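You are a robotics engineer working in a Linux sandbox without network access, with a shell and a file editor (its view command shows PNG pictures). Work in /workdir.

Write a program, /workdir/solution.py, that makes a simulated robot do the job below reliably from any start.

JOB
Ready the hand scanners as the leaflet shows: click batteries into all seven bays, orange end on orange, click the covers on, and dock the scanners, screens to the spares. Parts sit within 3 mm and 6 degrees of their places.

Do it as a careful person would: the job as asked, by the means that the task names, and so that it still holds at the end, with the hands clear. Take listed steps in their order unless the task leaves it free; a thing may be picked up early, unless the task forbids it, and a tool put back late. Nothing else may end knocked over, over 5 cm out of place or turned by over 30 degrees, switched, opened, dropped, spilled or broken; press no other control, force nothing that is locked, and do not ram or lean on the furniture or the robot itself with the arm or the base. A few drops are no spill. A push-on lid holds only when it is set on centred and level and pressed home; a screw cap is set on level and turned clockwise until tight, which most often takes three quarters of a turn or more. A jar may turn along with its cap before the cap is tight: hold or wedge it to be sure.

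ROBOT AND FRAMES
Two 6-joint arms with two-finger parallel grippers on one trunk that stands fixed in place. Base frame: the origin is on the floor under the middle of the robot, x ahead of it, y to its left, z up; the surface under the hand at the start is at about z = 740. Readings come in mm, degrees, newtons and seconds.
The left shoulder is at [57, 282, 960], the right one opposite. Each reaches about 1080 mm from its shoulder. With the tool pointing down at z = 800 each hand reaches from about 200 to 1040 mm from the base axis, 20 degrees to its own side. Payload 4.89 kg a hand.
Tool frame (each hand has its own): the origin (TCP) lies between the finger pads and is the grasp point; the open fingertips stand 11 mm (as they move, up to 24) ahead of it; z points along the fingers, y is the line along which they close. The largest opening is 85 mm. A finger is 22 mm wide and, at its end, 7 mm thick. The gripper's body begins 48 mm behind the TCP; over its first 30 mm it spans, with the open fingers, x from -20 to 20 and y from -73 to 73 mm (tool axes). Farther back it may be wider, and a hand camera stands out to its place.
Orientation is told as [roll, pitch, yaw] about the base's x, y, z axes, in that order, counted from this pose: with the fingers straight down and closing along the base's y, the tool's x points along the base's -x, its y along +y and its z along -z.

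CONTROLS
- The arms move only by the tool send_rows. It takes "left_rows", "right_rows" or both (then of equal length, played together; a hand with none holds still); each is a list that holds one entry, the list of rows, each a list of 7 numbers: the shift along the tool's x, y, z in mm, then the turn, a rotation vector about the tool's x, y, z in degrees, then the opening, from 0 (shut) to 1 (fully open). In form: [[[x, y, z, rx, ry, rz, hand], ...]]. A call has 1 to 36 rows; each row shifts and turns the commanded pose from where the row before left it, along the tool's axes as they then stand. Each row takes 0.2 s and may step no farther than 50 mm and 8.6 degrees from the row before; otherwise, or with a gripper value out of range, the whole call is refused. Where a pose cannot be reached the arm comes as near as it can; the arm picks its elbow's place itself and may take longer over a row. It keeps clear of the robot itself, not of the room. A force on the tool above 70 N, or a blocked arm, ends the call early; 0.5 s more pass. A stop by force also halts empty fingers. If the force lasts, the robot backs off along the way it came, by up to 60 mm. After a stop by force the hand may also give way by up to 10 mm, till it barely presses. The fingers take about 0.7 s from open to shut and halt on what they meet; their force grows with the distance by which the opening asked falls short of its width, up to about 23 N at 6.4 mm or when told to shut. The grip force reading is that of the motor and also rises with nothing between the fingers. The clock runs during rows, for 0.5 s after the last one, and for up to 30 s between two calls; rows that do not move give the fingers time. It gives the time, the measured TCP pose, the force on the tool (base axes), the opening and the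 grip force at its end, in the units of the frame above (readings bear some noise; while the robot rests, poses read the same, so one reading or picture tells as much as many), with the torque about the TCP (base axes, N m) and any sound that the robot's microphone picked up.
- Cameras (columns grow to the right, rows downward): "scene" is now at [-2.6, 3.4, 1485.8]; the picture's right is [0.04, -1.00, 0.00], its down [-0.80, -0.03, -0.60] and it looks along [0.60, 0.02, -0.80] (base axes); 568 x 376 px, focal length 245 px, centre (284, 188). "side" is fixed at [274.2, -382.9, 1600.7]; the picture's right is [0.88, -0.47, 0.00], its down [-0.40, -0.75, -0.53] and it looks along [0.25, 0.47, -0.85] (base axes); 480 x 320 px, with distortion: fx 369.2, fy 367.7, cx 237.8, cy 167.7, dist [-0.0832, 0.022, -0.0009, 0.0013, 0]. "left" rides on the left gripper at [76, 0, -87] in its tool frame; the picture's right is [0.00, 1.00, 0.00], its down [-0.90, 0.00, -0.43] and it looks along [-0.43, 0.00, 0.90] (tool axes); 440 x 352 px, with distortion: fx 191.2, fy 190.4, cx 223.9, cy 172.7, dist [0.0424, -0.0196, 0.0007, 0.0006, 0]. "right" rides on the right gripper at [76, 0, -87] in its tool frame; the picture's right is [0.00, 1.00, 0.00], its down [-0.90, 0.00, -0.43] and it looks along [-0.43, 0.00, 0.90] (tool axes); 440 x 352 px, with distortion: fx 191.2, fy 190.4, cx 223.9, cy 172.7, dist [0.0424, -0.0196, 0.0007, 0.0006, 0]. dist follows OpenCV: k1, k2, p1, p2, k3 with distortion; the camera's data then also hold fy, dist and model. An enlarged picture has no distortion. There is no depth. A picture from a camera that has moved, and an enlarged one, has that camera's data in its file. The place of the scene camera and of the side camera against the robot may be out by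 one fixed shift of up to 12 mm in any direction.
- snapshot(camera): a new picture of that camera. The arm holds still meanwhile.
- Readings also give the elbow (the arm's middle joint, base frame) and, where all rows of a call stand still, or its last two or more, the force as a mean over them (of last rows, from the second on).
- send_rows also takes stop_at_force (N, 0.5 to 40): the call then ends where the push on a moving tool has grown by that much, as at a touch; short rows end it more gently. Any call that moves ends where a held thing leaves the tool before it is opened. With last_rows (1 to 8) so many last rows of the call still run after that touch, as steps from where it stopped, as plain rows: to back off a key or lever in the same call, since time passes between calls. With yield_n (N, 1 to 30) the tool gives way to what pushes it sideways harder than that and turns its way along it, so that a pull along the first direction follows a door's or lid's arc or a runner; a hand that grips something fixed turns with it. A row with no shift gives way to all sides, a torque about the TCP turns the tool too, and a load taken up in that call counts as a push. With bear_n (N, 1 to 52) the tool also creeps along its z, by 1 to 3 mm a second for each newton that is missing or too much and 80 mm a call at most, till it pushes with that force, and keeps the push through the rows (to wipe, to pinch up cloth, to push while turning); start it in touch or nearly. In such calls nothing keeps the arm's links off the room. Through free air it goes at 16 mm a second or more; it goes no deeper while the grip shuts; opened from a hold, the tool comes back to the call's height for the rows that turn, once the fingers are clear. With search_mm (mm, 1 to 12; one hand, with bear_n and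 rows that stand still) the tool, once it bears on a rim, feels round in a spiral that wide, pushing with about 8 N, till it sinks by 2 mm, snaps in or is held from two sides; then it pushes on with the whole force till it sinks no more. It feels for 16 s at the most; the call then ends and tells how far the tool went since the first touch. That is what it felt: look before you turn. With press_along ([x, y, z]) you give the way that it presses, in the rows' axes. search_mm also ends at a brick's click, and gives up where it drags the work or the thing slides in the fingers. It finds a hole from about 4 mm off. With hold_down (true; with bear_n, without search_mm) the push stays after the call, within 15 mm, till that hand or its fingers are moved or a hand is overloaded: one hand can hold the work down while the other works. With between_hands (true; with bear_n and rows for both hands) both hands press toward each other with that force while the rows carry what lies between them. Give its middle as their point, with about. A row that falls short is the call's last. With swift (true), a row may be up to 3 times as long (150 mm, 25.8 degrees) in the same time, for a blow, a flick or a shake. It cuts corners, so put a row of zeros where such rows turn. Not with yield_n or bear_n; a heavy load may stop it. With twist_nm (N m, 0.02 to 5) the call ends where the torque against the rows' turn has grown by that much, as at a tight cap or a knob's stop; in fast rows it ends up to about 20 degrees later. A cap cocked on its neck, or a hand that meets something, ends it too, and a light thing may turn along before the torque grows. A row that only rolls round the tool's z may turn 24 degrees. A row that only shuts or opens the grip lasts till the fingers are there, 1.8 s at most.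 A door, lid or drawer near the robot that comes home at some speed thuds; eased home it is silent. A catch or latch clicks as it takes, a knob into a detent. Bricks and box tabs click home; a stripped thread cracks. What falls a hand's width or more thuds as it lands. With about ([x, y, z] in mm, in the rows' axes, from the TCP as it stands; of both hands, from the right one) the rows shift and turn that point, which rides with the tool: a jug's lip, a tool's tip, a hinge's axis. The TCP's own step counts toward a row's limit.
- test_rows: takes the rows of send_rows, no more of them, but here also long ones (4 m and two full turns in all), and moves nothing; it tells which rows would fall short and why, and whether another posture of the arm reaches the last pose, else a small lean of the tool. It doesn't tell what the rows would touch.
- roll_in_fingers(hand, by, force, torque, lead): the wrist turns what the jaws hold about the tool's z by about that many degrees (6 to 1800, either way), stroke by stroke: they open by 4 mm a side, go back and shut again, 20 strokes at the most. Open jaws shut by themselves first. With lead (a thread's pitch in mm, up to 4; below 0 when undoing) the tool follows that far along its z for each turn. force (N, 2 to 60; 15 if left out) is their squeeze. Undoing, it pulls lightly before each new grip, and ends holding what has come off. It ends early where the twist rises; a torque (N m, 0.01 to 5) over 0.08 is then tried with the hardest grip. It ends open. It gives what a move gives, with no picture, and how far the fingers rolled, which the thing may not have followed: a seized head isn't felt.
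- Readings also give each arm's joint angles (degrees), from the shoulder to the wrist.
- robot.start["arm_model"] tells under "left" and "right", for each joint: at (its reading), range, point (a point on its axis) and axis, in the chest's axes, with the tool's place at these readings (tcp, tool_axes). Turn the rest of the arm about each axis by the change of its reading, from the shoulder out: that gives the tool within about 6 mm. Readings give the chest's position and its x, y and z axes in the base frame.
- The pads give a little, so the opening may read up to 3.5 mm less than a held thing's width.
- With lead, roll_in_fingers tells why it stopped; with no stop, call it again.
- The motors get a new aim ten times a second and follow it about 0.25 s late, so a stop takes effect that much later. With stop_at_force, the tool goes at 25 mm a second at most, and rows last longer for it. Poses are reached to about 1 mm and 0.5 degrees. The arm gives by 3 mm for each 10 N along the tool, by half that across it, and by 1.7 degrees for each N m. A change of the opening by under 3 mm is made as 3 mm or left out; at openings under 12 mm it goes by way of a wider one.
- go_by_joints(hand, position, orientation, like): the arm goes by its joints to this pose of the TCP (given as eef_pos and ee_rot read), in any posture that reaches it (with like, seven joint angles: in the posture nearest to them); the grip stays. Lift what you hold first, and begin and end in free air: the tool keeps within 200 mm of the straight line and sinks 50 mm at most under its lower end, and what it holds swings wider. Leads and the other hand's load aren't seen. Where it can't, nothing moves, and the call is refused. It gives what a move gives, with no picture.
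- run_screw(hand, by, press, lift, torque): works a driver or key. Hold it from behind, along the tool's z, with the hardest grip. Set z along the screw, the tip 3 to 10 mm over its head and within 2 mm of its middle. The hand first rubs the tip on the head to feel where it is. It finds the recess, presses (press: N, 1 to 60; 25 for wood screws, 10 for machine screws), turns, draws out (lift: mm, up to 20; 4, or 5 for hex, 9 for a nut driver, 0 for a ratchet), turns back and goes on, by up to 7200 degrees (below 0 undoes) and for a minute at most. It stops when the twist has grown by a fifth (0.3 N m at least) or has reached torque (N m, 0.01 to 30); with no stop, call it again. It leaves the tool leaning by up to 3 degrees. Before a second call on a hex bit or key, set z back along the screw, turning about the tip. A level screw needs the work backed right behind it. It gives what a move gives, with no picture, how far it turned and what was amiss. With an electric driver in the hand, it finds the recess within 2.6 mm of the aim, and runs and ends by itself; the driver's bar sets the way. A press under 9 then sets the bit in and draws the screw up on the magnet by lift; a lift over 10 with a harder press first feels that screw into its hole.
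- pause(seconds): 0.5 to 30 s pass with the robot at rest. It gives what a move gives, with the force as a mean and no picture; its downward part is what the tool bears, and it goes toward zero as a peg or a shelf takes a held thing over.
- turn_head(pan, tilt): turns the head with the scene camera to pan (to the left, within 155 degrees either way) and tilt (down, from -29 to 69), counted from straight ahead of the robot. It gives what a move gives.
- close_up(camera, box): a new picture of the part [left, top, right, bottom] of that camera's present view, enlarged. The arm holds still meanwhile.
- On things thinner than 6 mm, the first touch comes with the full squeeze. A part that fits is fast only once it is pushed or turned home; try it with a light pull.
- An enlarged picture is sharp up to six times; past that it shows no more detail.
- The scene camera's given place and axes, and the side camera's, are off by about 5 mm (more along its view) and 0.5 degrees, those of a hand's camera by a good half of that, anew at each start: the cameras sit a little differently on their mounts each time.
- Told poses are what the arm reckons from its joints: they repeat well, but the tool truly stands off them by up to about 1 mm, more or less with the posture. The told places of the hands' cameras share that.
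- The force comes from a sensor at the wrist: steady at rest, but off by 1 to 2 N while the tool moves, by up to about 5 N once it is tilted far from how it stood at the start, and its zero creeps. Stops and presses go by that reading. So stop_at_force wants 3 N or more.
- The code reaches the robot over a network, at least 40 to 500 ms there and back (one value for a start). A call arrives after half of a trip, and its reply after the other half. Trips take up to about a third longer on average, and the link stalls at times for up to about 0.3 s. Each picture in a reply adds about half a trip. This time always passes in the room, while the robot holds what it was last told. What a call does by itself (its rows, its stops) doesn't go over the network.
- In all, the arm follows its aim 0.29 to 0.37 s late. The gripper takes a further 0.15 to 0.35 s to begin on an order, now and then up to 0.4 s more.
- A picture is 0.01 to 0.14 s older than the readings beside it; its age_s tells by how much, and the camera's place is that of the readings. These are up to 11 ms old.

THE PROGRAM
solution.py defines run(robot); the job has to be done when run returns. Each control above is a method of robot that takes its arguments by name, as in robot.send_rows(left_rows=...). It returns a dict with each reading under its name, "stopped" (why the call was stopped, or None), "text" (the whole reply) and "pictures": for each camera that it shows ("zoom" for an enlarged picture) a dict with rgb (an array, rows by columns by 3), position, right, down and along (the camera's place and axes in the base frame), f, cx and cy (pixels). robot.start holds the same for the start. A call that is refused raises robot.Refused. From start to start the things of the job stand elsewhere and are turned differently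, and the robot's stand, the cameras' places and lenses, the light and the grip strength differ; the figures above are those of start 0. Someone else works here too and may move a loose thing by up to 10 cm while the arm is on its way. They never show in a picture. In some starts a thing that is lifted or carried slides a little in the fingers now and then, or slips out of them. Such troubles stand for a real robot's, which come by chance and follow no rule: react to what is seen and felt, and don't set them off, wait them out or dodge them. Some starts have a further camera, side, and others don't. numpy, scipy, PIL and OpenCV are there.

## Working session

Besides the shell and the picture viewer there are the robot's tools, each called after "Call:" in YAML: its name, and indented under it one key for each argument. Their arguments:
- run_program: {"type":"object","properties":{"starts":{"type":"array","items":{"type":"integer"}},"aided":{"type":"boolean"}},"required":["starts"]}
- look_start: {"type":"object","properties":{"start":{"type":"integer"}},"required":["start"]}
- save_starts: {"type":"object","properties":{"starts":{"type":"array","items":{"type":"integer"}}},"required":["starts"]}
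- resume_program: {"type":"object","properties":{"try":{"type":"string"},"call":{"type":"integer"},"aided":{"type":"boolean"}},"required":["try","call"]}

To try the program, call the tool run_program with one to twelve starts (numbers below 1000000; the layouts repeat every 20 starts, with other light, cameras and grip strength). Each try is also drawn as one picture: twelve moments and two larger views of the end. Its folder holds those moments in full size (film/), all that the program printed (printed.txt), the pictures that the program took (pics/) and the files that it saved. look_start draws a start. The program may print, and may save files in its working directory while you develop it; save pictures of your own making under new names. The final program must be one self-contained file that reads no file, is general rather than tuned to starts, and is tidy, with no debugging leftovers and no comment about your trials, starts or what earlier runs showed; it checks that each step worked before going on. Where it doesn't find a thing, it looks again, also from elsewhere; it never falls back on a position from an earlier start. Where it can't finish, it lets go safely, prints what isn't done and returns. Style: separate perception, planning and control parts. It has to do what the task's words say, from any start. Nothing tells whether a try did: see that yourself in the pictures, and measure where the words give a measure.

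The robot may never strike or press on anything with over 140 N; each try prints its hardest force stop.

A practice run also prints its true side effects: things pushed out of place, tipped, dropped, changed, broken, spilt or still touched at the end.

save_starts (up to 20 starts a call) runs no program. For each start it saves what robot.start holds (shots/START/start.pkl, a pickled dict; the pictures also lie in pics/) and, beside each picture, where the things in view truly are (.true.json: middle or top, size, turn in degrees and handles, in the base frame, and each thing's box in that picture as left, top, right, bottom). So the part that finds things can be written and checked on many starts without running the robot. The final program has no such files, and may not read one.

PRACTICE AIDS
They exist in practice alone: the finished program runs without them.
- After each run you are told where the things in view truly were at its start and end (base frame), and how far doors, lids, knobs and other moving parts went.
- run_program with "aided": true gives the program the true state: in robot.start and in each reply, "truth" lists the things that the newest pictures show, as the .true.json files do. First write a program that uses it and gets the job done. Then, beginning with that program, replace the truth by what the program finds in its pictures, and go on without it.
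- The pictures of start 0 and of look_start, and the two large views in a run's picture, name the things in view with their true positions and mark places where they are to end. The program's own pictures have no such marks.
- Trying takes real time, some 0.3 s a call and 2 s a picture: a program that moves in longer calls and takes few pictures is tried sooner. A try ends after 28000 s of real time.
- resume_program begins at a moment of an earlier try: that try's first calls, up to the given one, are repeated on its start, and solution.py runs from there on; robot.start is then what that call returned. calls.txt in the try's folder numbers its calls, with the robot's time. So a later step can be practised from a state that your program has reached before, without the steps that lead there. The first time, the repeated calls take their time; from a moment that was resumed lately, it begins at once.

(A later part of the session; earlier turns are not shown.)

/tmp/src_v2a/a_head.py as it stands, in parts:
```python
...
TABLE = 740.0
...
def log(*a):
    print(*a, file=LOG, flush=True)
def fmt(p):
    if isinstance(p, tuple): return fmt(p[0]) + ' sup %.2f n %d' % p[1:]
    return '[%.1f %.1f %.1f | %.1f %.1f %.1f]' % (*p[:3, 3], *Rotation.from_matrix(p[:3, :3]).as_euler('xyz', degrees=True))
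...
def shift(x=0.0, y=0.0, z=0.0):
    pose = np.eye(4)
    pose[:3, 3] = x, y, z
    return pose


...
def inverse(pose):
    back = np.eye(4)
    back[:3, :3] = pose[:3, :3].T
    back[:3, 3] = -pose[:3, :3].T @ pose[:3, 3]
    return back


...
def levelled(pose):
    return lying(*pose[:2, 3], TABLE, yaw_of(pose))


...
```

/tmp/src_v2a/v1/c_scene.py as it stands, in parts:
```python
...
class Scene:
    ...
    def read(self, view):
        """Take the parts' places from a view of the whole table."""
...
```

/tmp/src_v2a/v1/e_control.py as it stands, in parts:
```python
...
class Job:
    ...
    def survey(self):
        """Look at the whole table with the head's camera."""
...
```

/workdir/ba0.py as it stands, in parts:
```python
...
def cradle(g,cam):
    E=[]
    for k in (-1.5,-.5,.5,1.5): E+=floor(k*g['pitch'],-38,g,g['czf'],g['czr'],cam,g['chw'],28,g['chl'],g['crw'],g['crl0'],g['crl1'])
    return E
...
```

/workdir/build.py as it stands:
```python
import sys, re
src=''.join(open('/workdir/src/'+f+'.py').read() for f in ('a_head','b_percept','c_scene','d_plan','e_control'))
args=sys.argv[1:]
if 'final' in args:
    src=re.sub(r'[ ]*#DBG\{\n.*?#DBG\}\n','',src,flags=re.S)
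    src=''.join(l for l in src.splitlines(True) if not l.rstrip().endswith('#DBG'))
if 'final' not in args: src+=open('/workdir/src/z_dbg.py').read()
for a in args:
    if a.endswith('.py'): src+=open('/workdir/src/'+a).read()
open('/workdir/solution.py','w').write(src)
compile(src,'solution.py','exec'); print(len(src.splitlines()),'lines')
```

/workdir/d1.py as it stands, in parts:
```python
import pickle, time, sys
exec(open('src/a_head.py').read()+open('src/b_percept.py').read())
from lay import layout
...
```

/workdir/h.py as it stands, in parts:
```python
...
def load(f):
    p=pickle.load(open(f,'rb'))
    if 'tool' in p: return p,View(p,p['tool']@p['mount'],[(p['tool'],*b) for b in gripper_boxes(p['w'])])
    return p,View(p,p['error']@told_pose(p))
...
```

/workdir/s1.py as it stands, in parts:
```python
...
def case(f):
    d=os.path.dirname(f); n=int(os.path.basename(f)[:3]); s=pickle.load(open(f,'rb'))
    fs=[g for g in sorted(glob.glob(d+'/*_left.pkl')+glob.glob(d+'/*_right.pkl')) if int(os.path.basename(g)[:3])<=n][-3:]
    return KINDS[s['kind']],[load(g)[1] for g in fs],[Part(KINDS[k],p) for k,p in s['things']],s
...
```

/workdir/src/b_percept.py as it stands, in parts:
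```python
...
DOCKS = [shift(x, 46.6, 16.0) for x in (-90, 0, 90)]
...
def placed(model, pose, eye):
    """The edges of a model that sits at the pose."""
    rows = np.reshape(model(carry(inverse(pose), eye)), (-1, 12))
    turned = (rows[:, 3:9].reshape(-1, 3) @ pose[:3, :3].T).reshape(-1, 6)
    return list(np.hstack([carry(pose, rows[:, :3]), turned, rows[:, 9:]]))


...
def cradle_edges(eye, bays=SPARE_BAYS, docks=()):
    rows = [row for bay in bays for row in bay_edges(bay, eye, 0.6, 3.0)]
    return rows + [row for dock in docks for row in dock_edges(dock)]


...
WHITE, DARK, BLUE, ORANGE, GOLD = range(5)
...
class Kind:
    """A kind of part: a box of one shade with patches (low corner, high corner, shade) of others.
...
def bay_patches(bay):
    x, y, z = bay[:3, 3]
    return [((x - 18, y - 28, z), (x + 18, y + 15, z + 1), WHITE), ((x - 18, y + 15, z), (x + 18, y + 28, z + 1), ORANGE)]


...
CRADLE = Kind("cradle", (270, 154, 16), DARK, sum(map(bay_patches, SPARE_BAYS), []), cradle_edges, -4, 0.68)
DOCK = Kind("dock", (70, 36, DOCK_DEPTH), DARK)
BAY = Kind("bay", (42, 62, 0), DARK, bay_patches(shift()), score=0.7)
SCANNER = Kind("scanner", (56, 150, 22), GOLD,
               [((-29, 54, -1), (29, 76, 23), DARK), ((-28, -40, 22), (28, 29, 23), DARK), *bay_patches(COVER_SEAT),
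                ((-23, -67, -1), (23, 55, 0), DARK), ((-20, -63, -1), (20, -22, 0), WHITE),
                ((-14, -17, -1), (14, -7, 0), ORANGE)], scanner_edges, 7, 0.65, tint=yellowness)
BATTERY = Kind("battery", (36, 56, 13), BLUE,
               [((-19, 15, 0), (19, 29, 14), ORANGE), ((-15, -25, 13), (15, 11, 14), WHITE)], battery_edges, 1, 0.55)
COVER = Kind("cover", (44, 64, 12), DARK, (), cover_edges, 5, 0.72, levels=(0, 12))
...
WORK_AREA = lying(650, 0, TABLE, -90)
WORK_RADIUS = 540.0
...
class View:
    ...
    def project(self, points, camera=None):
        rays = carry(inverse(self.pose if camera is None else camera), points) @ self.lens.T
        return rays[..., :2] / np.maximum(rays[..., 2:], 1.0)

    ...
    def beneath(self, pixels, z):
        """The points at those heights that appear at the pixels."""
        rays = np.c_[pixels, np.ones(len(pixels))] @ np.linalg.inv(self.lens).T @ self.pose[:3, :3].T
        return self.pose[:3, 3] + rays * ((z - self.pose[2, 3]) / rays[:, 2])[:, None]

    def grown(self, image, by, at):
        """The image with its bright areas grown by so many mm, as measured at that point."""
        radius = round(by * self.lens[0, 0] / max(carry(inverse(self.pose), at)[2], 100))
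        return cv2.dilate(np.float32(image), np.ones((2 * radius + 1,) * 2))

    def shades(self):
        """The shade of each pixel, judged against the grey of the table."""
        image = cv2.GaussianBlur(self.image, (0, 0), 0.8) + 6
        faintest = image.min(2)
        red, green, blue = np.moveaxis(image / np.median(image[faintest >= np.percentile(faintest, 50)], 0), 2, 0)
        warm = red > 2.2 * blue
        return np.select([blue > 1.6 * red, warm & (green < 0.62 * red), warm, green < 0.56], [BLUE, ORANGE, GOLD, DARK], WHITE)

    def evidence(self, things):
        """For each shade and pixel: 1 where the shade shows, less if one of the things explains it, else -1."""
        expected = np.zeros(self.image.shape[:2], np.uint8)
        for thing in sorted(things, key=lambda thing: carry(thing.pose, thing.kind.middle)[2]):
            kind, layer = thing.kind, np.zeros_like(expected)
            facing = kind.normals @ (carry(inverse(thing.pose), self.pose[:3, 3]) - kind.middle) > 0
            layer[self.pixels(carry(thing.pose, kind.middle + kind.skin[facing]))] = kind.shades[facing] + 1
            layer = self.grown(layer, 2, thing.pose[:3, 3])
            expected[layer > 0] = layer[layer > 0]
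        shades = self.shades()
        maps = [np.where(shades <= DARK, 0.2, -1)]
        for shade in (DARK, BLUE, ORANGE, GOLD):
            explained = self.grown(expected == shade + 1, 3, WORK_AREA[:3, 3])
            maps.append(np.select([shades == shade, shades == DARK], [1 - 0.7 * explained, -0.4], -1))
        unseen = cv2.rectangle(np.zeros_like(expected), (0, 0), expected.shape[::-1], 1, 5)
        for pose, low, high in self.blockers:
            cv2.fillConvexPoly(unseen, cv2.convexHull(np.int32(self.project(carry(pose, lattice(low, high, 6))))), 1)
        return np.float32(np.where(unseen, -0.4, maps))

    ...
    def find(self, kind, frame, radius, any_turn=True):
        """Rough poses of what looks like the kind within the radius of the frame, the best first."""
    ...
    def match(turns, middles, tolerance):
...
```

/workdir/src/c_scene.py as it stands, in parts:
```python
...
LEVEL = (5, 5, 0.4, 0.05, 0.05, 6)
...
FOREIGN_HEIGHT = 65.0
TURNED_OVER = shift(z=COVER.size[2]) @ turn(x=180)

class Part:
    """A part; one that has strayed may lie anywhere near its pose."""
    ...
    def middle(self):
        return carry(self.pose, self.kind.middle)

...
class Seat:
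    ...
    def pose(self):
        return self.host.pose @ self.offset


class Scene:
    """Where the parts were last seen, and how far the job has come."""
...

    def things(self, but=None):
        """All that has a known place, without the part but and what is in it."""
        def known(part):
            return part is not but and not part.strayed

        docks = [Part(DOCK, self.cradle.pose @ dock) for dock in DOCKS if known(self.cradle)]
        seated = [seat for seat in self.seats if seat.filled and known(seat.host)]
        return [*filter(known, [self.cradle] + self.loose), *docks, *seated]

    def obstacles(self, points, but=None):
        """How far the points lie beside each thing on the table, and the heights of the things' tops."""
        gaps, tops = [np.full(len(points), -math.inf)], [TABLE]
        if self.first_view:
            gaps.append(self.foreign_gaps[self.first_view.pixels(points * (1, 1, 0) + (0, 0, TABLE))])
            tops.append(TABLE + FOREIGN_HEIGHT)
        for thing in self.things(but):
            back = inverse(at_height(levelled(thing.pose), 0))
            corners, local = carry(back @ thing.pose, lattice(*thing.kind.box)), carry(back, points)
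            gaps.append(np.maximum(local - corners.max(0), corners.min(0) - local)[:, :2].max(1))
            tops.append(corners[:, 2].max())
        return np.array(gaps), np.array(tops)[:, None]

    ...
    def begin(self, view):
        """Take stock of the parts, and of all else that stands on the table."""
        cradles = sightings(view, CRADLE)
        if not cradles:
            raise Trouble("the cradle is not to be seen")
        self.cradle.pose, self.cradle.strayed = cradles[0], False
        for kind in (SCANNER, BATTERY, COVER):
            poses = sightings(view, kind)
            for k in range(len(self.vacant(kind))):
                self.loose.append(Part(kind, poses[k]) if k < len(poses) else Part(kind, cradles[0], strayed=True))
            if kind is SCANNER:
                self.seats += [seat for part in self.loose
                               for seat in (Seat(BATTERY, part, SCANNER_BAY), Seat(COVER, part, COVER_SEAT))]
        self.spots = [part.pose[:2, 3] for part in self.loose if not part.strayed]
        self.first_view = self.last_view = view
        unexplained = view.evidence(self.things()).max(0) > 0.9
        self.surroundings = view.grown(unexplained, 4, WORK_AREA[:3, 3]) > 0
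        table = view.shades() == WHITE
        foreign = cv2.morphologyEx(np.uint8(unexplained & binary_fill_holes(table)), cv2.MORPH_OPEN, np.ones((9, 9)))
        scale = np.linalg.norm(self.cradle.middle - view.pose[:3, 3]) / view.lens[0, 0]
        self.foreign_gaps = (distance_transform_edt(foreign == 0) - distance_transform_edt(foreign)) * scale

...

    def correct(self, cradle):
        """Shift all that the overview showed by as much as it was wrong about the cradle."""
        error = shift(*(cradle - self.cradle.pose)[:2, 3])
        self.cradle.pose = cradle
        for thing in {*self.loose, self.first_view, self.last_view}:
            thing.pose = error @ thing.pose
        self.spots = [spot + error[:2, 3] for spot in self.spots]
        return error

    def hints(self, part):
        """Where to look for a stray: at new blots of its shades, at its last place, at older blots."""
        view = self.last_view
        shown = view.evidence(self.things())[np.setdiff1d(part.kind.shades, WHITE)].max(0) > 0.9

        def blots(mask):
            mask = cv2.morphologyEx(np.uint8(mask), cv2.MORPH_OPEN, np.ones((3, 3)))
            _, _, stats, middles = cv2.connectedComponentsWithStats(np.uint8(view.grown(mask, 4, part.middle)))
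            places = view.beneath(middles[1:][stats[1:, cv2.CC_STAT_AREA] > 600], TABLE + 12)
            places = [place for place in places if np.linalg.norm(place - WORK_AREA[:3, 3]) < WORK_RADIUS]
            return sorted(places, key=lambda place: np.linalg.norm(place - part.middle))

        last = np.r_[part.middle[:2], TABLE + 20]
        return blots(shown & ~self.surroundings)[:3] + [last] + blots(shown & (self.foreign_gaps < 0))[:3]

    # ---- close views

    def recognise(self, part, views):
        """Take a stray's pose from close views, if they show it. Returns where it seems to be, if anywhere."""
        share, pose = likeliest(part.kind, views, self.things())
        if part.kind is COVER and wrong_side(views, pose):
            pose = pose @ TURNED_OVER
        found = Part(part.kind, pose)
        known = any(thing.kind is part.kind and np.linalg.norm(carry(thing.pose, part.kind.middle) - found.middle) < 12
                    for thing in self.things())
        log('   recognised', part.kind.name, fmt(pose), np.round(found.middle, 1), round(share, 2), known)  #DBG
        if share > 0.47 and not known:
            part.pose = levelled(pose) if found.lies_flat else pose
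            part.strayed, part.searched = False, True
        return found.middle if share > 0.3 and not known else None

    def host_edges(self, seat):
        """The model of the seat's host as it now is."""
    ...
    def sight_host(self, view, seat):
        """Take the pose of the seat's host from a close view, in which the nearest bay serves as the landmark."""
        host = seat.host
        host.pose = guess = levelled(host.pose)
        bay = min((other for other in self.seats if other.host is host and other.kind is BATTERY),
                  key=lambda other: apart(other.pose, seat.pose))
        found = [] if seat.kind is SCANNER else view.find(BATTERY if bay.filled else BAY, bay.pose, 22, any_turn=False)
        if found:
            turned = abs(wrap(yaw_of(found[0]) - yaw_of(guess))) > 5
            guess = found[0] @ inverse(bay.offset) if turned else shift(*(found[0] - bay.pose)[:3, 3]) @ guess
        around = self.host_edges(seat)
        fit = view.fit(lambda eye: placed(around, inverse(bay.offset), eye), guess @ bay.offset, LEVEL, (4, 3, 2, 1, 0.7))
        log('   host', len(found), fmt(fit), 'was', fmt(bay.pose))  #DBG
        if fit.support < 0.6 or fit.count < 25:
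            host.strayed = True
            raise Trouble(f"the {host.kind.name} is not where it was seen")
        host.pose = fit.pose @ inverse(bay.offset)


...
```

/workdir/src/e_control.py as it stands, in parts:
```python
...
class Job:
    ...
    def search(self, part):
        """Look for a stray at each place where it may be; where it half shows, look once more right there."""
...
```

```bash
cd /workdir; python3 - <<'E'
p='src/b_percept.py'; s=open(p).read()
def rep(a,b):
    global s
    assert s.count(a)==1,(s.count(a),a)
    s=s.replace(a,b)
rep('''        red, green, blue = np.moveaxis(image / np.median(image[faintest >= np.percentile(faintest, 50)], 0), 2, 0)
''','''        grey = np.median(image[faintest >= np.median(faintest)], 0)
        red, green, blue = np.moveaxis(image / np.clip(grey, 0.87 * grey.mean(), 1.15 * grey.mean()), 2, 0)
''')
rep("maps = [np.where(shades <= DARK, 0.2, -1)]","maps = [np.select([shades <= DARK, shades == BLUE], [0.2, -0.3], -1)]")
rep('''((-23, -67, -1), (23, 55, 0), DARK), ((-20, -63, -1), (20, -22, 0), WHITE),
                ((-14, -17, -1), (14, -7, 0), ORANGE)]''','''((-23, -67, -1), (23, 55, 0), DARK), ((-20, -63, -1), (20, 59, 0), WHITE),
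                ((-14, -17, -1), (14, -7, 0), ORANGE)]''')
rep('BAY = Kind("bay", (42, 62, 0), DARK, bay_patches(shift()), score=0.7)','BAY = Kind("bay", (42, 62, 0), DARK, bay_patches(shift()), score=0.45)')
open(p,'w').write(s)

p='src/c_scene.py'; s=open(p).read()
rep(s[s.index("    def things(self, but=None):"):s.index("    def obstacles(")],'''    def things(self, leave_out=lambda part: part.strayed):
        """The parts with what is on them; as a rule, those whose place is known."""
        parts = [part for part in [self.cradle] + self.loose if not leave_out(part)]
        docks = [Part(DOCK, self.cradle.pose @ dock) for dock in DOCKS if self.cradle in parts]
        return parts + docks + [seat for seat in self.seats if seat.filled and seat.host in parts]

''')
rep("for thing in self.things(but):","for thing in self.things(lambda part: part is but):")
rep('''        self.spots = [part.pose[:2, 3] for part in self.loose if not part.strayed]
        self.first_view = self.last_view = view
        unexplained = view.evidence(self.things()).max(0) > 0.9
        self.surroundings = view.grown(unexplained, 4, WORK_AREA[:3, 3]) > 0
        table = view.shades() == WHITE
        foreign = cv2.morphologyEx(np.uint8(unexplained & binary_fill_holes(table)), cv2.MORPH_OPEN, np.ones((9, 9)))
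''','''        self.first_view = self.last_view = view
        self.surroundings = view.evidence(self.things()) > 0.9
        foreign = self.surroundings.any(0) & binary_fill_holes(view.shades() == WHITE)
        foreign = cv2.morphologyEx(np.uint8(foreign), cv2.MORPH_OPEN, np.ones((9, 9)))
''')
rep(s[s.index("    def correct(self, cradle):"):s.index("    # ---- close views")],'''    def correct(self, cradle):
        """Take the cradle's exact pose, and put the overviews right by it. Returns their camera's error."""
        view, error = self.last_view, np.eye(4)
        for rough in view.find(CRADLE, cradle, 35, any_turn=False)[:1]:
            fit = view.fit(lambda eye: cradle_edges(eye, docks=DOCKS), rough, (10, 10, 15, 0.01, 0.01, 3), (4, 3, 2, 1.5, 1))
            error = cradle @ inverse(fit.pose) if fit.support > 0.6 else error
            log('   overview error', fmt(fit), fmt(cradle))  #DBG
        pixels = view.project([part.middle for part in self.loose])
        for overview in {self.first_view, view}:
            overview.pose = error @ overview.pose
        for part, place in zip(self.loose, view.beneath(pixels, np.array([part.middle[2] for part in self.loose]))):
            part.pose = shift(*place - part.middle) @ part.pose
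        self.cradle.pose = cradle
        self.spots = [part.pose[:2, 3] for part in self.loose if not part.strayed]
        return error

    def hints(self, part):
        """Where to look for a stray: at new blots of its colours, at its last place, at older blots of its size."""
        def blots(mask, largest):
            mask = cv2.morphologyEx(np.uint8(mask), cv2.MORPH_OPEN, np.ones((2, 2)))
            _, _, stats, pixels = cv2.connectedComponentsWithStats(np.uint8(view.grown(mask, 4, WORK_AREA[:3, 3])))
            places = [place for place, area in zip(view.beneath(pixels, TABLE + 12), stats[:, cv2.CC_STAT_AREA])
                      if 500 < area < largest * part.kind.size[:2].prod()
                      and np.linalg.norm(place - WORK_AREA[:3, 3]) < WORK_RADIUS]
            return sorted(places, key=lambda place: np.linalg.norm(place - part.middle))

        view, colours = self.last_view, TELLING_SHADES[part.kind]
        shown = (view.evidence(self.things())[colours] > 0.9).any(0)
        old = view.grown(self.surroundings[colours].any(0), 2, WORK_AREA[:3, 3]) > 0
        last = np.r_[part.middle[:2], TABLE + 20]
        hints = []
        for place in blots(shown & ~old, 6)[:3] + [last] + blots(shown, 2)[:4]:
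            if all(np.linalg.norm(place - other) > 40 for other in hints):
                hints.append(place)
        return hints

''')
rep("if share > 0.47 and not known:","if share > LEAST_MATCH[part.kind] and not known:")
rep("return found.middle if share > 0.3 and not known else None","return found.middle if share > 0.1 and not known else None")
rep("TURNED_OVER =","TELLING_SHADES = {CRADLE: [DARK], SCANNER: [GOLD], BATTERY: [BLUE, ORANGE], COVER: [DARK]}\nLEAST_MATCH = {CRADLE: 0.4, SCANNER: 0.35, BATTERY: 0.47, COVER: 0.52}\nTURNED_OVER =")
rep(s[s.index("        found = [] if seat.kind is SCANNER else"):s.index("        log('   host'")],'''        found = [] if seat.kind is SCANNER else view.find(BATTERY if bay.filled else BAY, bay.pose, 25, any_turn=False)
        around = self.host_edges(seat)
        fit = max((view.fit(lambda eye: placed(around, inverse(bay.offset), eye), guess, LEVEL, (4, 3, 2, 1, 0.7))
                   for guess in [bay.pose] + found), key=lambda fit: fit.count)
''')
rep("        host.pose = guess = levelled(host.pose)\n","        host.pose = levelled(host.pose)\n")
open(p,'w').write(s)
E
cat > t6.py <<'E'
exec(open('s1.py').read())
for d in sys.argv[1:]:
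    sv=sorted(glob.glob(d+'/*survey.pkl')); p,v0=load(sv[0]); sc=Scene(); sc.begin(v0); done=set()
    for f in sorted(glob.glob(d+'/*search.pkl')):
        s=[g for g in sv if g<f][-1]; kind,views,things,S=case(f)
        if (s,kind) in done or len(done)>4: continue
        done.add((s,kind))
        sc.last_view=load(s)[1]; sc.things=lambda: things
        T=[t['centre'] for t in S['truth'] or [] if kind.name in t['name'].split()[-1] and min([99]+[np.linalg.norm(o.middle-t['centre']) for o in things if o.kind is kind])>15]
        print(f[5:],kind.name,[np.round(h[:2]).astype(int).tolist() for h in sc.hints(Part(kind,shift(600,0,740)))],'truth',T)
E
python3 t6.py runs/016_start{27,28,29,30}
```

```text
016_start27/052_search.pkl battery [[723, -94], [600, 0]] truth [[713.0, -89.0, 764.0]]
016_start27/102_search.pkl battery [[569, -323], [600, 0]] truth [[581.0, -313.0, 746.0]]
016_start27/131_search.pkl battery [[569, -323], [600, 0]] truth [[581.0, -313.0, 746.0]]
016_start27/154_search.pkl battery [[569, -323], [600, 0]] truth [[581.0, -313.0, 746.0]]
016_start27/177_search.pkl battery [[569, -323], [600, 0]] truth [[581.0, -313.0, 746.0]]
016_start28/104_search.pkl battery [[612, 101], [600, 0]] truth [[602.0, 101.0, 766.0]]
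016_start28/218_search.pkl scanner [[496, 93], [396, 129], [600, 0]] truth [[451.0, 124.0, 751.0]]
016_start28/224_search.pkl cover [[489, 121], [492, -220], [285, 104], [600, 0], [976, 63], [849, 336], [307, 307]] truth [[487.0, 118.0, 773.0]]
016_start28/294_search.pkl scanner [[579, -127], [600, 0]] truth [[576.0, -139.0, 763.0]]
016_start28/342_search.pkl scanner [[579, -127], [600, 0]] truth [[576.0, -139.0, 763.0]]
016_start29/054_search.pkl battery [[701, -161], [600, 0]] truth [[688.0, -155.0, 766.0]]
016_start29/119_search.pkl battery [[718, -287], [600, 0]] truth [[731.0, -288.0, 746.0]]
016_start29/144_search.pkl scanner [[498, 247], [600, 0], [508, 21]] truth [[503.0, 251.0, 751.0]]
016_start29/150_search.pkl battery [[484, 278], [600, 0]] truth [[494.0, 263.0, 768.0]]
016_start29/220_search.pkl battery [[452, -255], [600, 0]] truth [[461.0, -253.0, 746.0]]
016_start30/065_search.pkl battery [[609, 64], [600, 0]] truth [[602.0, 63.0, 764.0]]
016_start30/142_search.pkl battery [[540, 191], [600, 0]] truth [[530.0, 185.0, 768.0]]
016_start30/168_search.pkl battery [[527, 184], [600, 0]] truth [[519.0, 178.0, 767.0]]
016_start30/254_search.pkl cover [[493, 24], [606, -114], [482, 123], [600, 0]] truth [[502.0, 22.0, 746.0]]
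016_start30/336_search.pkl scanner [[456, -167], [600, 0]] truth [[470.0, -178.0, 751.0]]
```

```bash
cd /workdir; sed -i 's/^DROPS = .*/DROPS = dict(battery=[2, 0.1], cover=[3, 0.3], scanner=[3, 0.22])/' src/x_drop.py; python3 build.py x_drop.py; cat > rep.py <<'E'
import sys,re
for d in sys.argv[1:]:
    print('==',d[5:])
    for l in open(d+'/log.txt'):
        l=l.rstrip()
        if l.startswith('TROUBLE drop'): continue
        if re.match(r'DROP|TROUBLE',l): print(l[:150])
        elif l.startswith('   recognised'): print('  ',re.sub(r'\] \[.*\]',']',l[14:]))
        elif l.startswith('   truth'): print('      err',re.search(r'\[.*?\]',l)[0],re.search(r"'yaw.*'tilt': \d+",l)[0].replace("'",''))
E
```

```text
1627 lines
```

Call:
run_program:
  starts: [28,31,32,33]
  aided: true

```text
start 28: the program ran to its end; ended at 820 s after 401 calls; force stops 0; side effects: none; picture: runs/017_start28/film.png
truly, at the start (base frame, mm): charging cradle middle [642.0, 77.0, 762.0], turned -96.0 degrees; hand scanner middle [580.0, 401.0, 751.0], turned 92.0 degrees; hand scanner middle [458.0, 280.0, 751.0], turned -82.0 degrees; hand scanner middle [450.0, 123.0, 751.0], turned -97.0 degrees; scanner battery middle [500.0, -76.0, 746.0], turned -6.0 degrees; scanner battery middle [592.0, -174.0, 746.0], turned 87.0 degrees; scanner battery middle [488.0, -210.0, 746.0], turned -115.0 degrees; scanner battery middle [669.0, -123.0, 746.0], turned -91.0 degrees; scanner battery middle [568.0, -107.0, 746.0], turned 92.0 degrees; scanner battery middle [407.0, -111.0, 746.0], turned -99.0 degrees; scanner battery middle [369.0, -183.0, 746.0], turned -123.0 degrees; battery cover middle [715.0, 283.0, 746.0], turned -17.0 degrees; battery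 cover middle [591.0, 295.0, 746.0], turned -29.0 degrees; battery cover middle [404.0, -18.0, 746.0], turned -137.0 degrees; red end stop middle [585.0, 530.0, 771.0], turned 0.0 degrees; track thumb nut middle [659.0, 510.0, 756.0], turned -90.0 degrees
truly, at the end (base frame, mm): charging cradle middle [642.0, 77.0, 762.0], turned -96.0 degrees; hand scanner middle [688.0, 73.0, 831.0], turned 84.0 degrees; hand scanner middle [698.0, 162.0, 831.0], turned 84.0 degrees; hand scanner middle [680.0, -17.0, 831.0], turned 84.0 degrees; scanner battery middle [693.0, -19.0, 827.0], turned 84.0 degrees; scanner battery middle [712.0, 161.0, 827.0], turned 84.0 degrees; scanner battery middle [594.0, -14.0, 763.0], turned -96.0 degrees; scanner battery middle [601.0, 49.0, 763.0], turned -96.0 degrees; scanner battery middle [702.0, 72.0, 827.0], turned 84.0 degrees; scanner battery middle [614.0, 177.0, 763.0], turned -96.0 degrees; scanner battery middle [608.0, 113.0, 763.0], turned -96.0 degrees; battery cover middle [705.0, 71.0, 827.0], turned -96.0 degrees; battery cover middle [715.0, 161.0, 827.0], turned 84.0 degrees; battery cover middle [697.0, -19.0, 827.0], turned -96.0 degrees; bearing block middle [461.0, 620.0, 751.0], turned -91.0 degrees; bearing block middle [405.0, 565.0, 751.0], turned -90.0 degrees
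Trouble: drop.
Trouble: drop.
Trouble: drop.
Trouble: drop.
Trouble: drop.
Trouble: drop.

start 31: the program ran to its end; ended at 695 s after 351 calls; force stops 0; side effects: none; picture: runs/017_start31/film.png
truly, at the start (base frame, mm): charging cradle middle [676.0, -27.0, 762.0], turned -89.0 degrees; hand scanner middle [505.0, 279.0, 751.0], turned -70.0 degrees; hand scanner middle [458.0, 163.0, 751.0], turned -91.0 degrees; hand scanner middle [502.0, -5.0, 751.0], turned -89.0 degrees; scanner battery middle [524.0, -178.0, 746.0], turned 26.0 degrees; scanner battery middle [652.0, -325.0, 746.0], turned -72.0 degrees; scanner battery middle [529.0, -276.0, 746.0], turned -29.0 degrees; scanner battery middle [474.0, -90.0, 746.0], turned -38.0 degrees; scanner battery middle [742.0, -262.0, 746.0], turned -133.0 degrees; scanner battery middle [633.0, -221.0, 746.0], turned 110.0 degrees; scanner battery middle [438.0, -296.0, 746.0], turned -107.0 degrees; battery cover middle [839.0, 207.0, 746.0], turned -47.0 degrees; battery cover middle [774.0, 297.0, 746.0], turned -104.0 degrees; battery cover middle [469.0, 80.0, 746.0], turned -99.0 degrees; red end stop middle [635.0, 380.0, 771.0], turned 0.0 degrees; bearing block middle [567.0, 360.0, 751.0], turned -90.0 degrees
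truly, at the end (base frame, mm): charging cradle middle [676.0, -27.0, 762.0], turned -89.0 degrees; hand scanner middle [723.0, -26.0, 831.0], turned 91.0 degrees; hand scanner middle [723.0, 63.0, 831.0], turned 91.0 degrees; hand scanner middle [724.0, -117.0, 831.0], turned 91.0 degrees; scanner battery middle [736.0, -26.0, 827.0], turned 91.0 degrees; scanner battery middle [640.0, -124.0, 763.0], turned -89.0 degrees; scanner battery middle [638.0, 4.0, 763.0], turned -89.0 degrees; scanner battery middle [738.0, -117.0, 827.0], turned 91.0 degrees; scanner battery middle [639.0, -60.0, 763.0], turned -89.0 degrees; scanner battery middle [736.0, 64.0, 827.0], turned 91.0 degrees; scanner battery middle [637.0, 68.0, 763.0], turned -89.0 degrees; battery cover middle [742.0, -117.0, 827.0], turned 91.0 degrees; battery cover middle [740.0, -26.0, 827.0], turned 91.0 degrees; battery cover middle [740.0, 64.0, 827.0], turned 91.0 degrees; guide rail middle [447.0, 670.0, 751.0], turned -90.0 degrees; guide rail middle [513.0, 670.0, 751.0], turned -90.0 degrees
Trouble: drop.
Trouble: drop.
Trouble: drop.
Trouble: drop.

start 32: the program ran to its end; ended at 974 s after 484 calls; force stops 0; side effects: none; picture: runs/017_start32/film.png
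truly, at the start (base frame, mm): charging cradle middle [678.0, 50.0, 762.0], turned -90.0 degrees; hand scanner middle [549.0, 369.0, 751.0], turned 108.0 degrees; hand scanner middle [479.0, 217.0, 751.0], turned -81.0 degrees; hand scanner middle [484.0, 79.0, 751.0], turned -81.0 degrees; scanner battery middle [610.0, -144.0, 746.0], turned -17.0 degrees; scanner battery middle [693.0, -141.0, 746.0], turned -135.0 degrees; scanner battery middle [563.0, -260.0, 746.0], turned 66.0 degrees; scanner battery middle [692.0, -229.0, 746.0], turned 135.0 degrees; scanner battery middle [440.0, -124.0, 746.0], turned -158.0 degrees; scanner battery middle [531.0, -190.0, 746.0], turned -102.0 degrees; scanner battery middle [446.0, -42.0, 746.0], turned 124.0 degrees; battery cover middle [672.0, 262.0, 746.0], turned -89.0 degrees; battery cover middle [801.0, 308.0, 746.0], turned 174.0 degrees; battery cover middle [551.0, -14.0, 746.0], turned 179.0 degrees; scanner leaflet middle [933.0, -1.0, 873.0], turned -96.0 degrees; long divider middle [691.0, -605.0, 775.0], turned -90.0 degrees
truly, at the end (base frame, mm): charging cradle middle [677.0, 50.0, 762.0], turned -90.0 degrees; hand scanner middle [725.0, -40.0, 831.0], turned 90.0 degrees; hand scanner middle [725.0, 140.0, 831.0], turned 90.0 degrees; hand scanner middle [725.0, 50.0, 831.0], turned 90.0 degrees; scanner battery middle [640.0, 18.0, 763.0], turned -90.0 degrees; scanner battery middle [640.0, -46.0, 763.0], turned -90.0 degrees; scanner battery middle [739.0, -40.0, 827.0], turned 90.0 degrees; scanner battery middle [739.0, 140.0, 827.0], turned 90.0 degrees; scanner battery middle [640.0, 146.0, 763.0], turned -90.0 degrees; scanner battery middle [640.0, 82.0, 763.0], turned -90.0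 degrees; scanner battery middle [738.0, 50.0, 827.0], turned 90.0 degrees; battery cover middle [742.0, 50.0, 827.0], turned 90.0 degrees; battery cover middle [742.0, -40.0, 827.0], turned 90.0 degrees; battery cover middle [742.0, 140.0, 827.0], turned -90.0 degrees; bearing block middle [455.0, 570.0, 751.0], turned -93.0 degrees; short divider middle [559.0, -605.0, 775.0], turned -90.0 degrees
Trouble: drop.
Trouble: drop.
Trouble: the cover does not go home.
Trouble: drop.
Trouble: drop.
Trouble: drop.
Trouble: drop.
Trouble: drop.

start 33: the program ran to its end; ended at 603 s after 328 calls; force stops 0; side effects: none; picture: runs/017_start33/film.png
truly, at the start (base frame, mm): charging cradle middle [707.0, 60.0, 762.0], turned -98.0 degrees; hand scanner middle [539.0, 336.0, 751.0], turned 2.0 degrees; hand scanner middle [490.0, 206.0, 751.0], turned 87.0 degrees; hand scanner middle [495.0, 127.0, 751.0], turned -91.0 degrees; scanner battery middle [557.0, -56.0, 746.0], turned 92.0 degrees; scanner battery middle [593.0, -161.0, 746.0], turned -112.0 degrees; scanner battery middle [489.0, -176.0, 746.0], turned 44.0 degrees; scanner battery middle [669.0, -157.0, 746.0], turned -158.0 degrees; scanner battery middle [427.0, -41.0, 746.0], turned 67.0 degrees; scanner battery middle [633.0, -237.0, 746.0], turned 42.0 degrees; scanner battery middle [758.0, -187.0, 746.0], turned 14.0 degrees; battery cover middle [451.0, 326.0, 746.0], turned -68.0 degrees; battery cover middle [719.0, 333.0, 746.0], turned 132.0 degrees; battery cover middle [503.0, 39.0, 746.0], turned -127.0 degrees; red end stop middle [635.0, 480.0, 771.0], turned 0.0 degrees; bearing block middle [567.0, 460.0, 751.0], turned -90.0 degrees
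truly, at the end (base frame, mm): charging cradle middle [707.0, 60.0, 762.0], turned -98.0 degrees; hand scanner middle [539.0, 336.0, 751.0], turned 2.0 degrees; hand scanner middle [490.0, 206.0, 751.0], turned 87.0 degrees; hand scanner middle [495.0, 127.0, 751.0], turned -91.0 degrees; scanner battery middle [557.0, -56.0, 746.0], turned 92.0 degrees; scanner battery middle [593.0, -161.0, 746.0], turned -112.0 degrees; scanner battery middle [489.0, -176.0, 746.0], turned 44.0 degrees; scanner battery middle [665.0, 33.0, 763.0], turned -99.0 degrees; scanner battery middle [488.0, 40.0, 758.0], turned -16.0 degrees; scanner battery middle [656.0, -30.0, 763.0], turned -99.0 degrees; scanner battery middle [758.0, -187.0, 746.0], turned 14.0 degrees; battery cover middle [451.0, 326.0, 746.0], turned -68.0 degrees; battery cover middle [719.0, 333.0, 746.0], turned 132.0 degrees; battery cover middle [504.0, 37.0, 746.0], turned -126.0 degrees; bearing block middle [455.0, 570.0, 751.0], turned -93.0 degrees; short divider middle [559.0, -605.0, 775.0], turned -90.0 degrees
Trouble: drop.
Trouble: the arm has no way there.
Trouble: the arm has no way there.
Trouble: a cover is not to be found.
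Trouble: a cover is not to be found.
Trouble: a cover is not to be found.
Trouble: a cover is not to be found.
Trouble: a cover is not to be found.
Not done: 5 batteries to click in, 3 covers to click on, 3 scanners to dock.
```

```bash
cd /workdir && ls && wc -l src/*.py && cat build.py && python3 rep.py runs/017_start*
```

```text
ba0.py
build.py
d1.py
d2.py
d3.py
h.py
k1.py
k2.py
lay.py
lib0.py
m1.py
m2.py
m3.py
mont.py
p1.py
p2.py
p3.py
pics
r1.py
r2.py
r3.py
r4.py
rep.py
runs
s1.py
shots
show.py
solution.py
src
start0
survey
t1.py
t2.py
t2b.py
t3.py
t4.py
t5.py
t6.py
t7.py
t8.py
t_mask.py
tmp
tmp.png
tmp2.png
vis0.py
  114 src/a_head.py
  488 src/b_percept.py
  248 src/c_scene.py
  304 src/d_plan.py
  398 src/e_control.py
   42 src/k_kin.py
   38 src/x_drop.py
   37 src/z_dbg.py
 1669 total
import sys, re
src=''.join(open('/workdir/src/'+f+'.py').read() for f in ('a_head','b_percept','c_scene','d_plan','e_control'))
args=sys.argv[1:]
if 'final' in args:
    src=re.sub(r'[ ]*#DBG\{\n.*?#DBG\}\n','',src,flags=re.S)
    src=''.join(l for l in src.splitlines(True) if not l.rstrip().endswith('#DBG'))
if 'final' not in args: src+=open('/workdir/src/z_dbg.py').read()
for a in args:
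    if a.endswith('.py'): src+=open('/workdir/src/'+a).read()
open('/workdir/solution.py','w').write(src)
compile(src,'solution.py','exec'); print(len(src.splitlines()),'lines')
== 017_start28
DROP battery 11 16
   battery [609.8 84.7 763.0 | 3.9 -18.5 -107.2] 0.65 False
      err [ -9.  -37.8  -6.2] yaw: -96.0, tilt: 0
      err [ 0.   1.2 -0.2] yaw: -107.0, tilt: 16
DROP cover 2 14
   cover [668.6 288.8 738.3 | -0.1 0.3 -16.4] 0.94 False
      err [-0.6 -0.8  1.7] yaw: -16.0, tilt: 0
DROP cover 3 21
   cover [427.9 17.2 739.1 | -0.1 0.4 8.7] 0.97 False
      err [ 0.1 -0.2  0.9] yaw: -171.0, tilt: 0
DROP scanner 1 14
   scanner [450.3 128.8 739.1 | 0.0 0.2 -94.9] 0.59 False
      err [-1.3 -0.7  0.9] yaw: -96.0, tilt: 0
DROP scanner 9 13
   scanner [459.4 150.4 739.4 | -0.5 -0.0 -45.5] 0.75 False
      err [-0.5 -1.5  0.6] yaw: -46.0, tilt: 0
DROP scanner 0 11
   scanner [457.8 148.3 739.3 | -0.2 0.2 -44.0] 0.75 False
      err [-0.9 -1.3  0.7] yaw: -45.0, tilt: 0
== 017_start31
DROP battery 1 18
   battery [526.0 -170.1 739.5 | -0.6 -0.5 25.1] 0.65 False
      err [ 0.1 -0.9 -0. ] yaw: 25.0, tilt: 0
DROP battery 2 13
   battery [560.3 -214.8 739.3 | -0.1 0.8 -42.7] 0.68 False
      err [-1.4 -0.2  0.2] yaw: -43.0, tilt: 0
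DROP cover 4 15
   cover [716.3 208.1 741.4 | -0.2 4.7 -144.7] -0.05 False
   cover [727.5 207.4 739.1 | 0.0 0.3 -50.4] 0.96 False
      err [-0.5  0.7  0.9] yaw: -50.0, tilt: 0
DROP scanner 3 15
   scanner [509.6 161.7 738.7 | -0.0 -0.2 -85.1] 0.76 False
      err [-1.6 -0.7  1.3] yaw: -86.0, tilt: 0
== 017_start32
DROP battery 2 7
   battery [640.5 -45.7 756.9 | -0.8 0.5 -90.0] 0.66 False
      err [-0.5 -0.2  0.6] yaw: -90.0, tilt: 0
DROP cover 5 9
   cover [544.8 230.9 757.8 | -3.6 5.4 -80.9] 0.73 False
      err [-2.3 -1.4  4.3] yaw: -82.0, tilt: 0
TROUBLE the cover does not go home
   cover [447.5 -41.6 739.2 | 0.3 -0.2 45.0] 0.96 False
      err [-0.5 -0.3  0.8] yaw: 45.0, tilt: 0
DROP cover 8 13
   cover [539.9 146.3 750.8 | -179.7 -0.0 100.6] 0.92 False
      err [-1.8 -1.3  1.2] yaw: -78.0, tilt: 180
DROP cover 13 24
   cover [577.6 28.7 751.1 | -179.9 0.0 176.9] 0.85 False
      err [-1.6 -0.7  0.9] yaw: -1.0, tilt: 180
DROP scanner 12 18
   scanner [567.6 48.6 757.4 | -1.5 -38.6 -178.7] 0.65 False
      err [-2.4  0.5  2. ] yaw: 180.0, tilt: 44
DROP scanner 9 18
   scanner [553.1 -20.4 776.0 | -179.7 -4.4 26.4] 0.68 False
      err [-0.8 -0.1 -0. ] yaw: 26.0, tilt: 177
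DROP scanner 3 12
   scanner [488.4 80.0 738.2 | -0.1 0.1 -68.1] 0.54 False
      err [-2.4 -1.   1.8] yaw: -69.0, tilt: 0
== 017_start33
DROP battery 11 23
   battery [488.7 40.5 751.0 | -2.2 0.3 -15.8] 0.75 False
      err [-0.8 -0.7  0.5] yaw: -16.0, tilt: 0
   cover [511.6 31.4 759.4 | 0.1 70.2 -14.1] 0.22 False
      err [-13.1   7.  -15.5] yaw: -126.0, tilt: 0
   cover [486.3 177.8 748.1 | 15.2 0.0 171.2] -0.09 False
TROUBLE the arm has no way there
   battery [488.5 40.6 750.8 | -1.5 -0.2 -16.1] 0.76 False
      err [-0.6 -0.7  0.7] yaw: -16.0, tilt: 0
   cover [507.0 43.4 759.4 | -1.5 68.2 26.2] 0.07 False
   cover [484.9 177.7 748.5 | 16.0 -1.8 169.7] -0.07 False
TROUBLE the arm has no way there
   battery [488.6 40.6 751.3 | -2.0 1.0 -16.1] 0.75 False
      err [-0.7 -0.8  0.2] yaw: -16.0, tilt: 0
   cover [511.5 31.8 759.9 | 1.5 71.3 -11.8] 0.21 False
      err [-13.    6.5 -15.9] yaw: -126.0, tilt: 0
   cover [484.5 175.9 748.9 | 17.2 1.5 173.8] -0.07 False
   cover [493.8 168.9 761.9 | -179.1 -19.5 -93.5] 0.03 False
   cover [493.1 164.6 752.1 | -8.5 22.9 83.1] 0.07 False
TROUBLE a cover is not to be found
   battery [488.5 40.3 751.2 | -2.1 -0.5 -15.4] 0.76 False
      err [-0.5 -0.6  0.3] yaw: -16.0, tilt: 0
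   cover [507.9 47.0 759.7 | -3.7 -65.1 -161.9] 0.11 False
      err [ -9.2 -11.3 -16.2] yaw: -126.0, tilt: 0
   cover [485.9 175.6 751.1 | 21.7 -1.6 172.3] -0.07 False
   cover [494.0 169.1 761.4 | -179.7 -20.3 -93.0] 0.03 False
   cover [493.4 164.5 751.2 | -5.9 21.7 82.5] 0.05 False
TROUBLE a cover is not to be found
   battery [488.9 40.7 750.6 | -1.3 0.5 -16.2] 0.75 False
      err [-1.  -0.9  0.9] yaw: -16.0, tilt: 0
   cover [511.9 32.6 759.2 | 0.6 67.5 -16.1] 0.22 False
      err [-13.3   6.  -15.5] yaw: -126.0, tilt: 0
   cover [489.0 175.6 749.0 | 16.6 3.2 176.5] -0.07 False
   cover [493.9 168.9 761.6 | -177.8 -21.0 -94.3] 0.02 False
   cover [493.6 164.1 752.5 | -9.9 23.8 83.1] 0.06 False
TROUBLE a cover is not to be found
   battery [488.5 40.5 750.5 | -1.8 0.6 -15.5] 0.77 False
      err [-0.6 -0.7  1. ] yaw: -16.0, tilt: 0
   cover [511.8 32.5 759.8 | 0.9 71.4 -11.5] 0.21 False
      err [-13.4   5.7 -15.7] yaw: -126.0, tilt: 0
   cover [486.0 176.9 749.0 | 18.0 0.3 171.7] -0.08 False
   cover [493.2 168.9 762.1 | -177.9 -18.7 -93.9] 0.01 False
   cover [493.5 164.6 752.1 | -9.5 21.9 83.0] 0.07 False
TROUBLE a cover is not to be found
   battery [488.8 40.6 750.9 | -1.8 -1.3 -15.6] 0.75 False
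      err [-0.7 -0.9  0.6] yaw: -16.0, tilt: 0
   cover [511.1 43.9 759.2 | 2.1 66.7 3.8] 0.13 False
      err [-12.6  -7.1 -15.5] yaw: -126.0, tilt: 0
   cover [482.9 175.6 748.7 | 17.5 0.4 177.2] -0.07 False
   cover [493.9 169.1 761.4 | -179.5 -19.5 -93.8] 0.02 False
   cover [493.5 164.7 751.4 | -9.0 21.0 83.8] 0.06 False
TROUBLE a cover is not to be found
```

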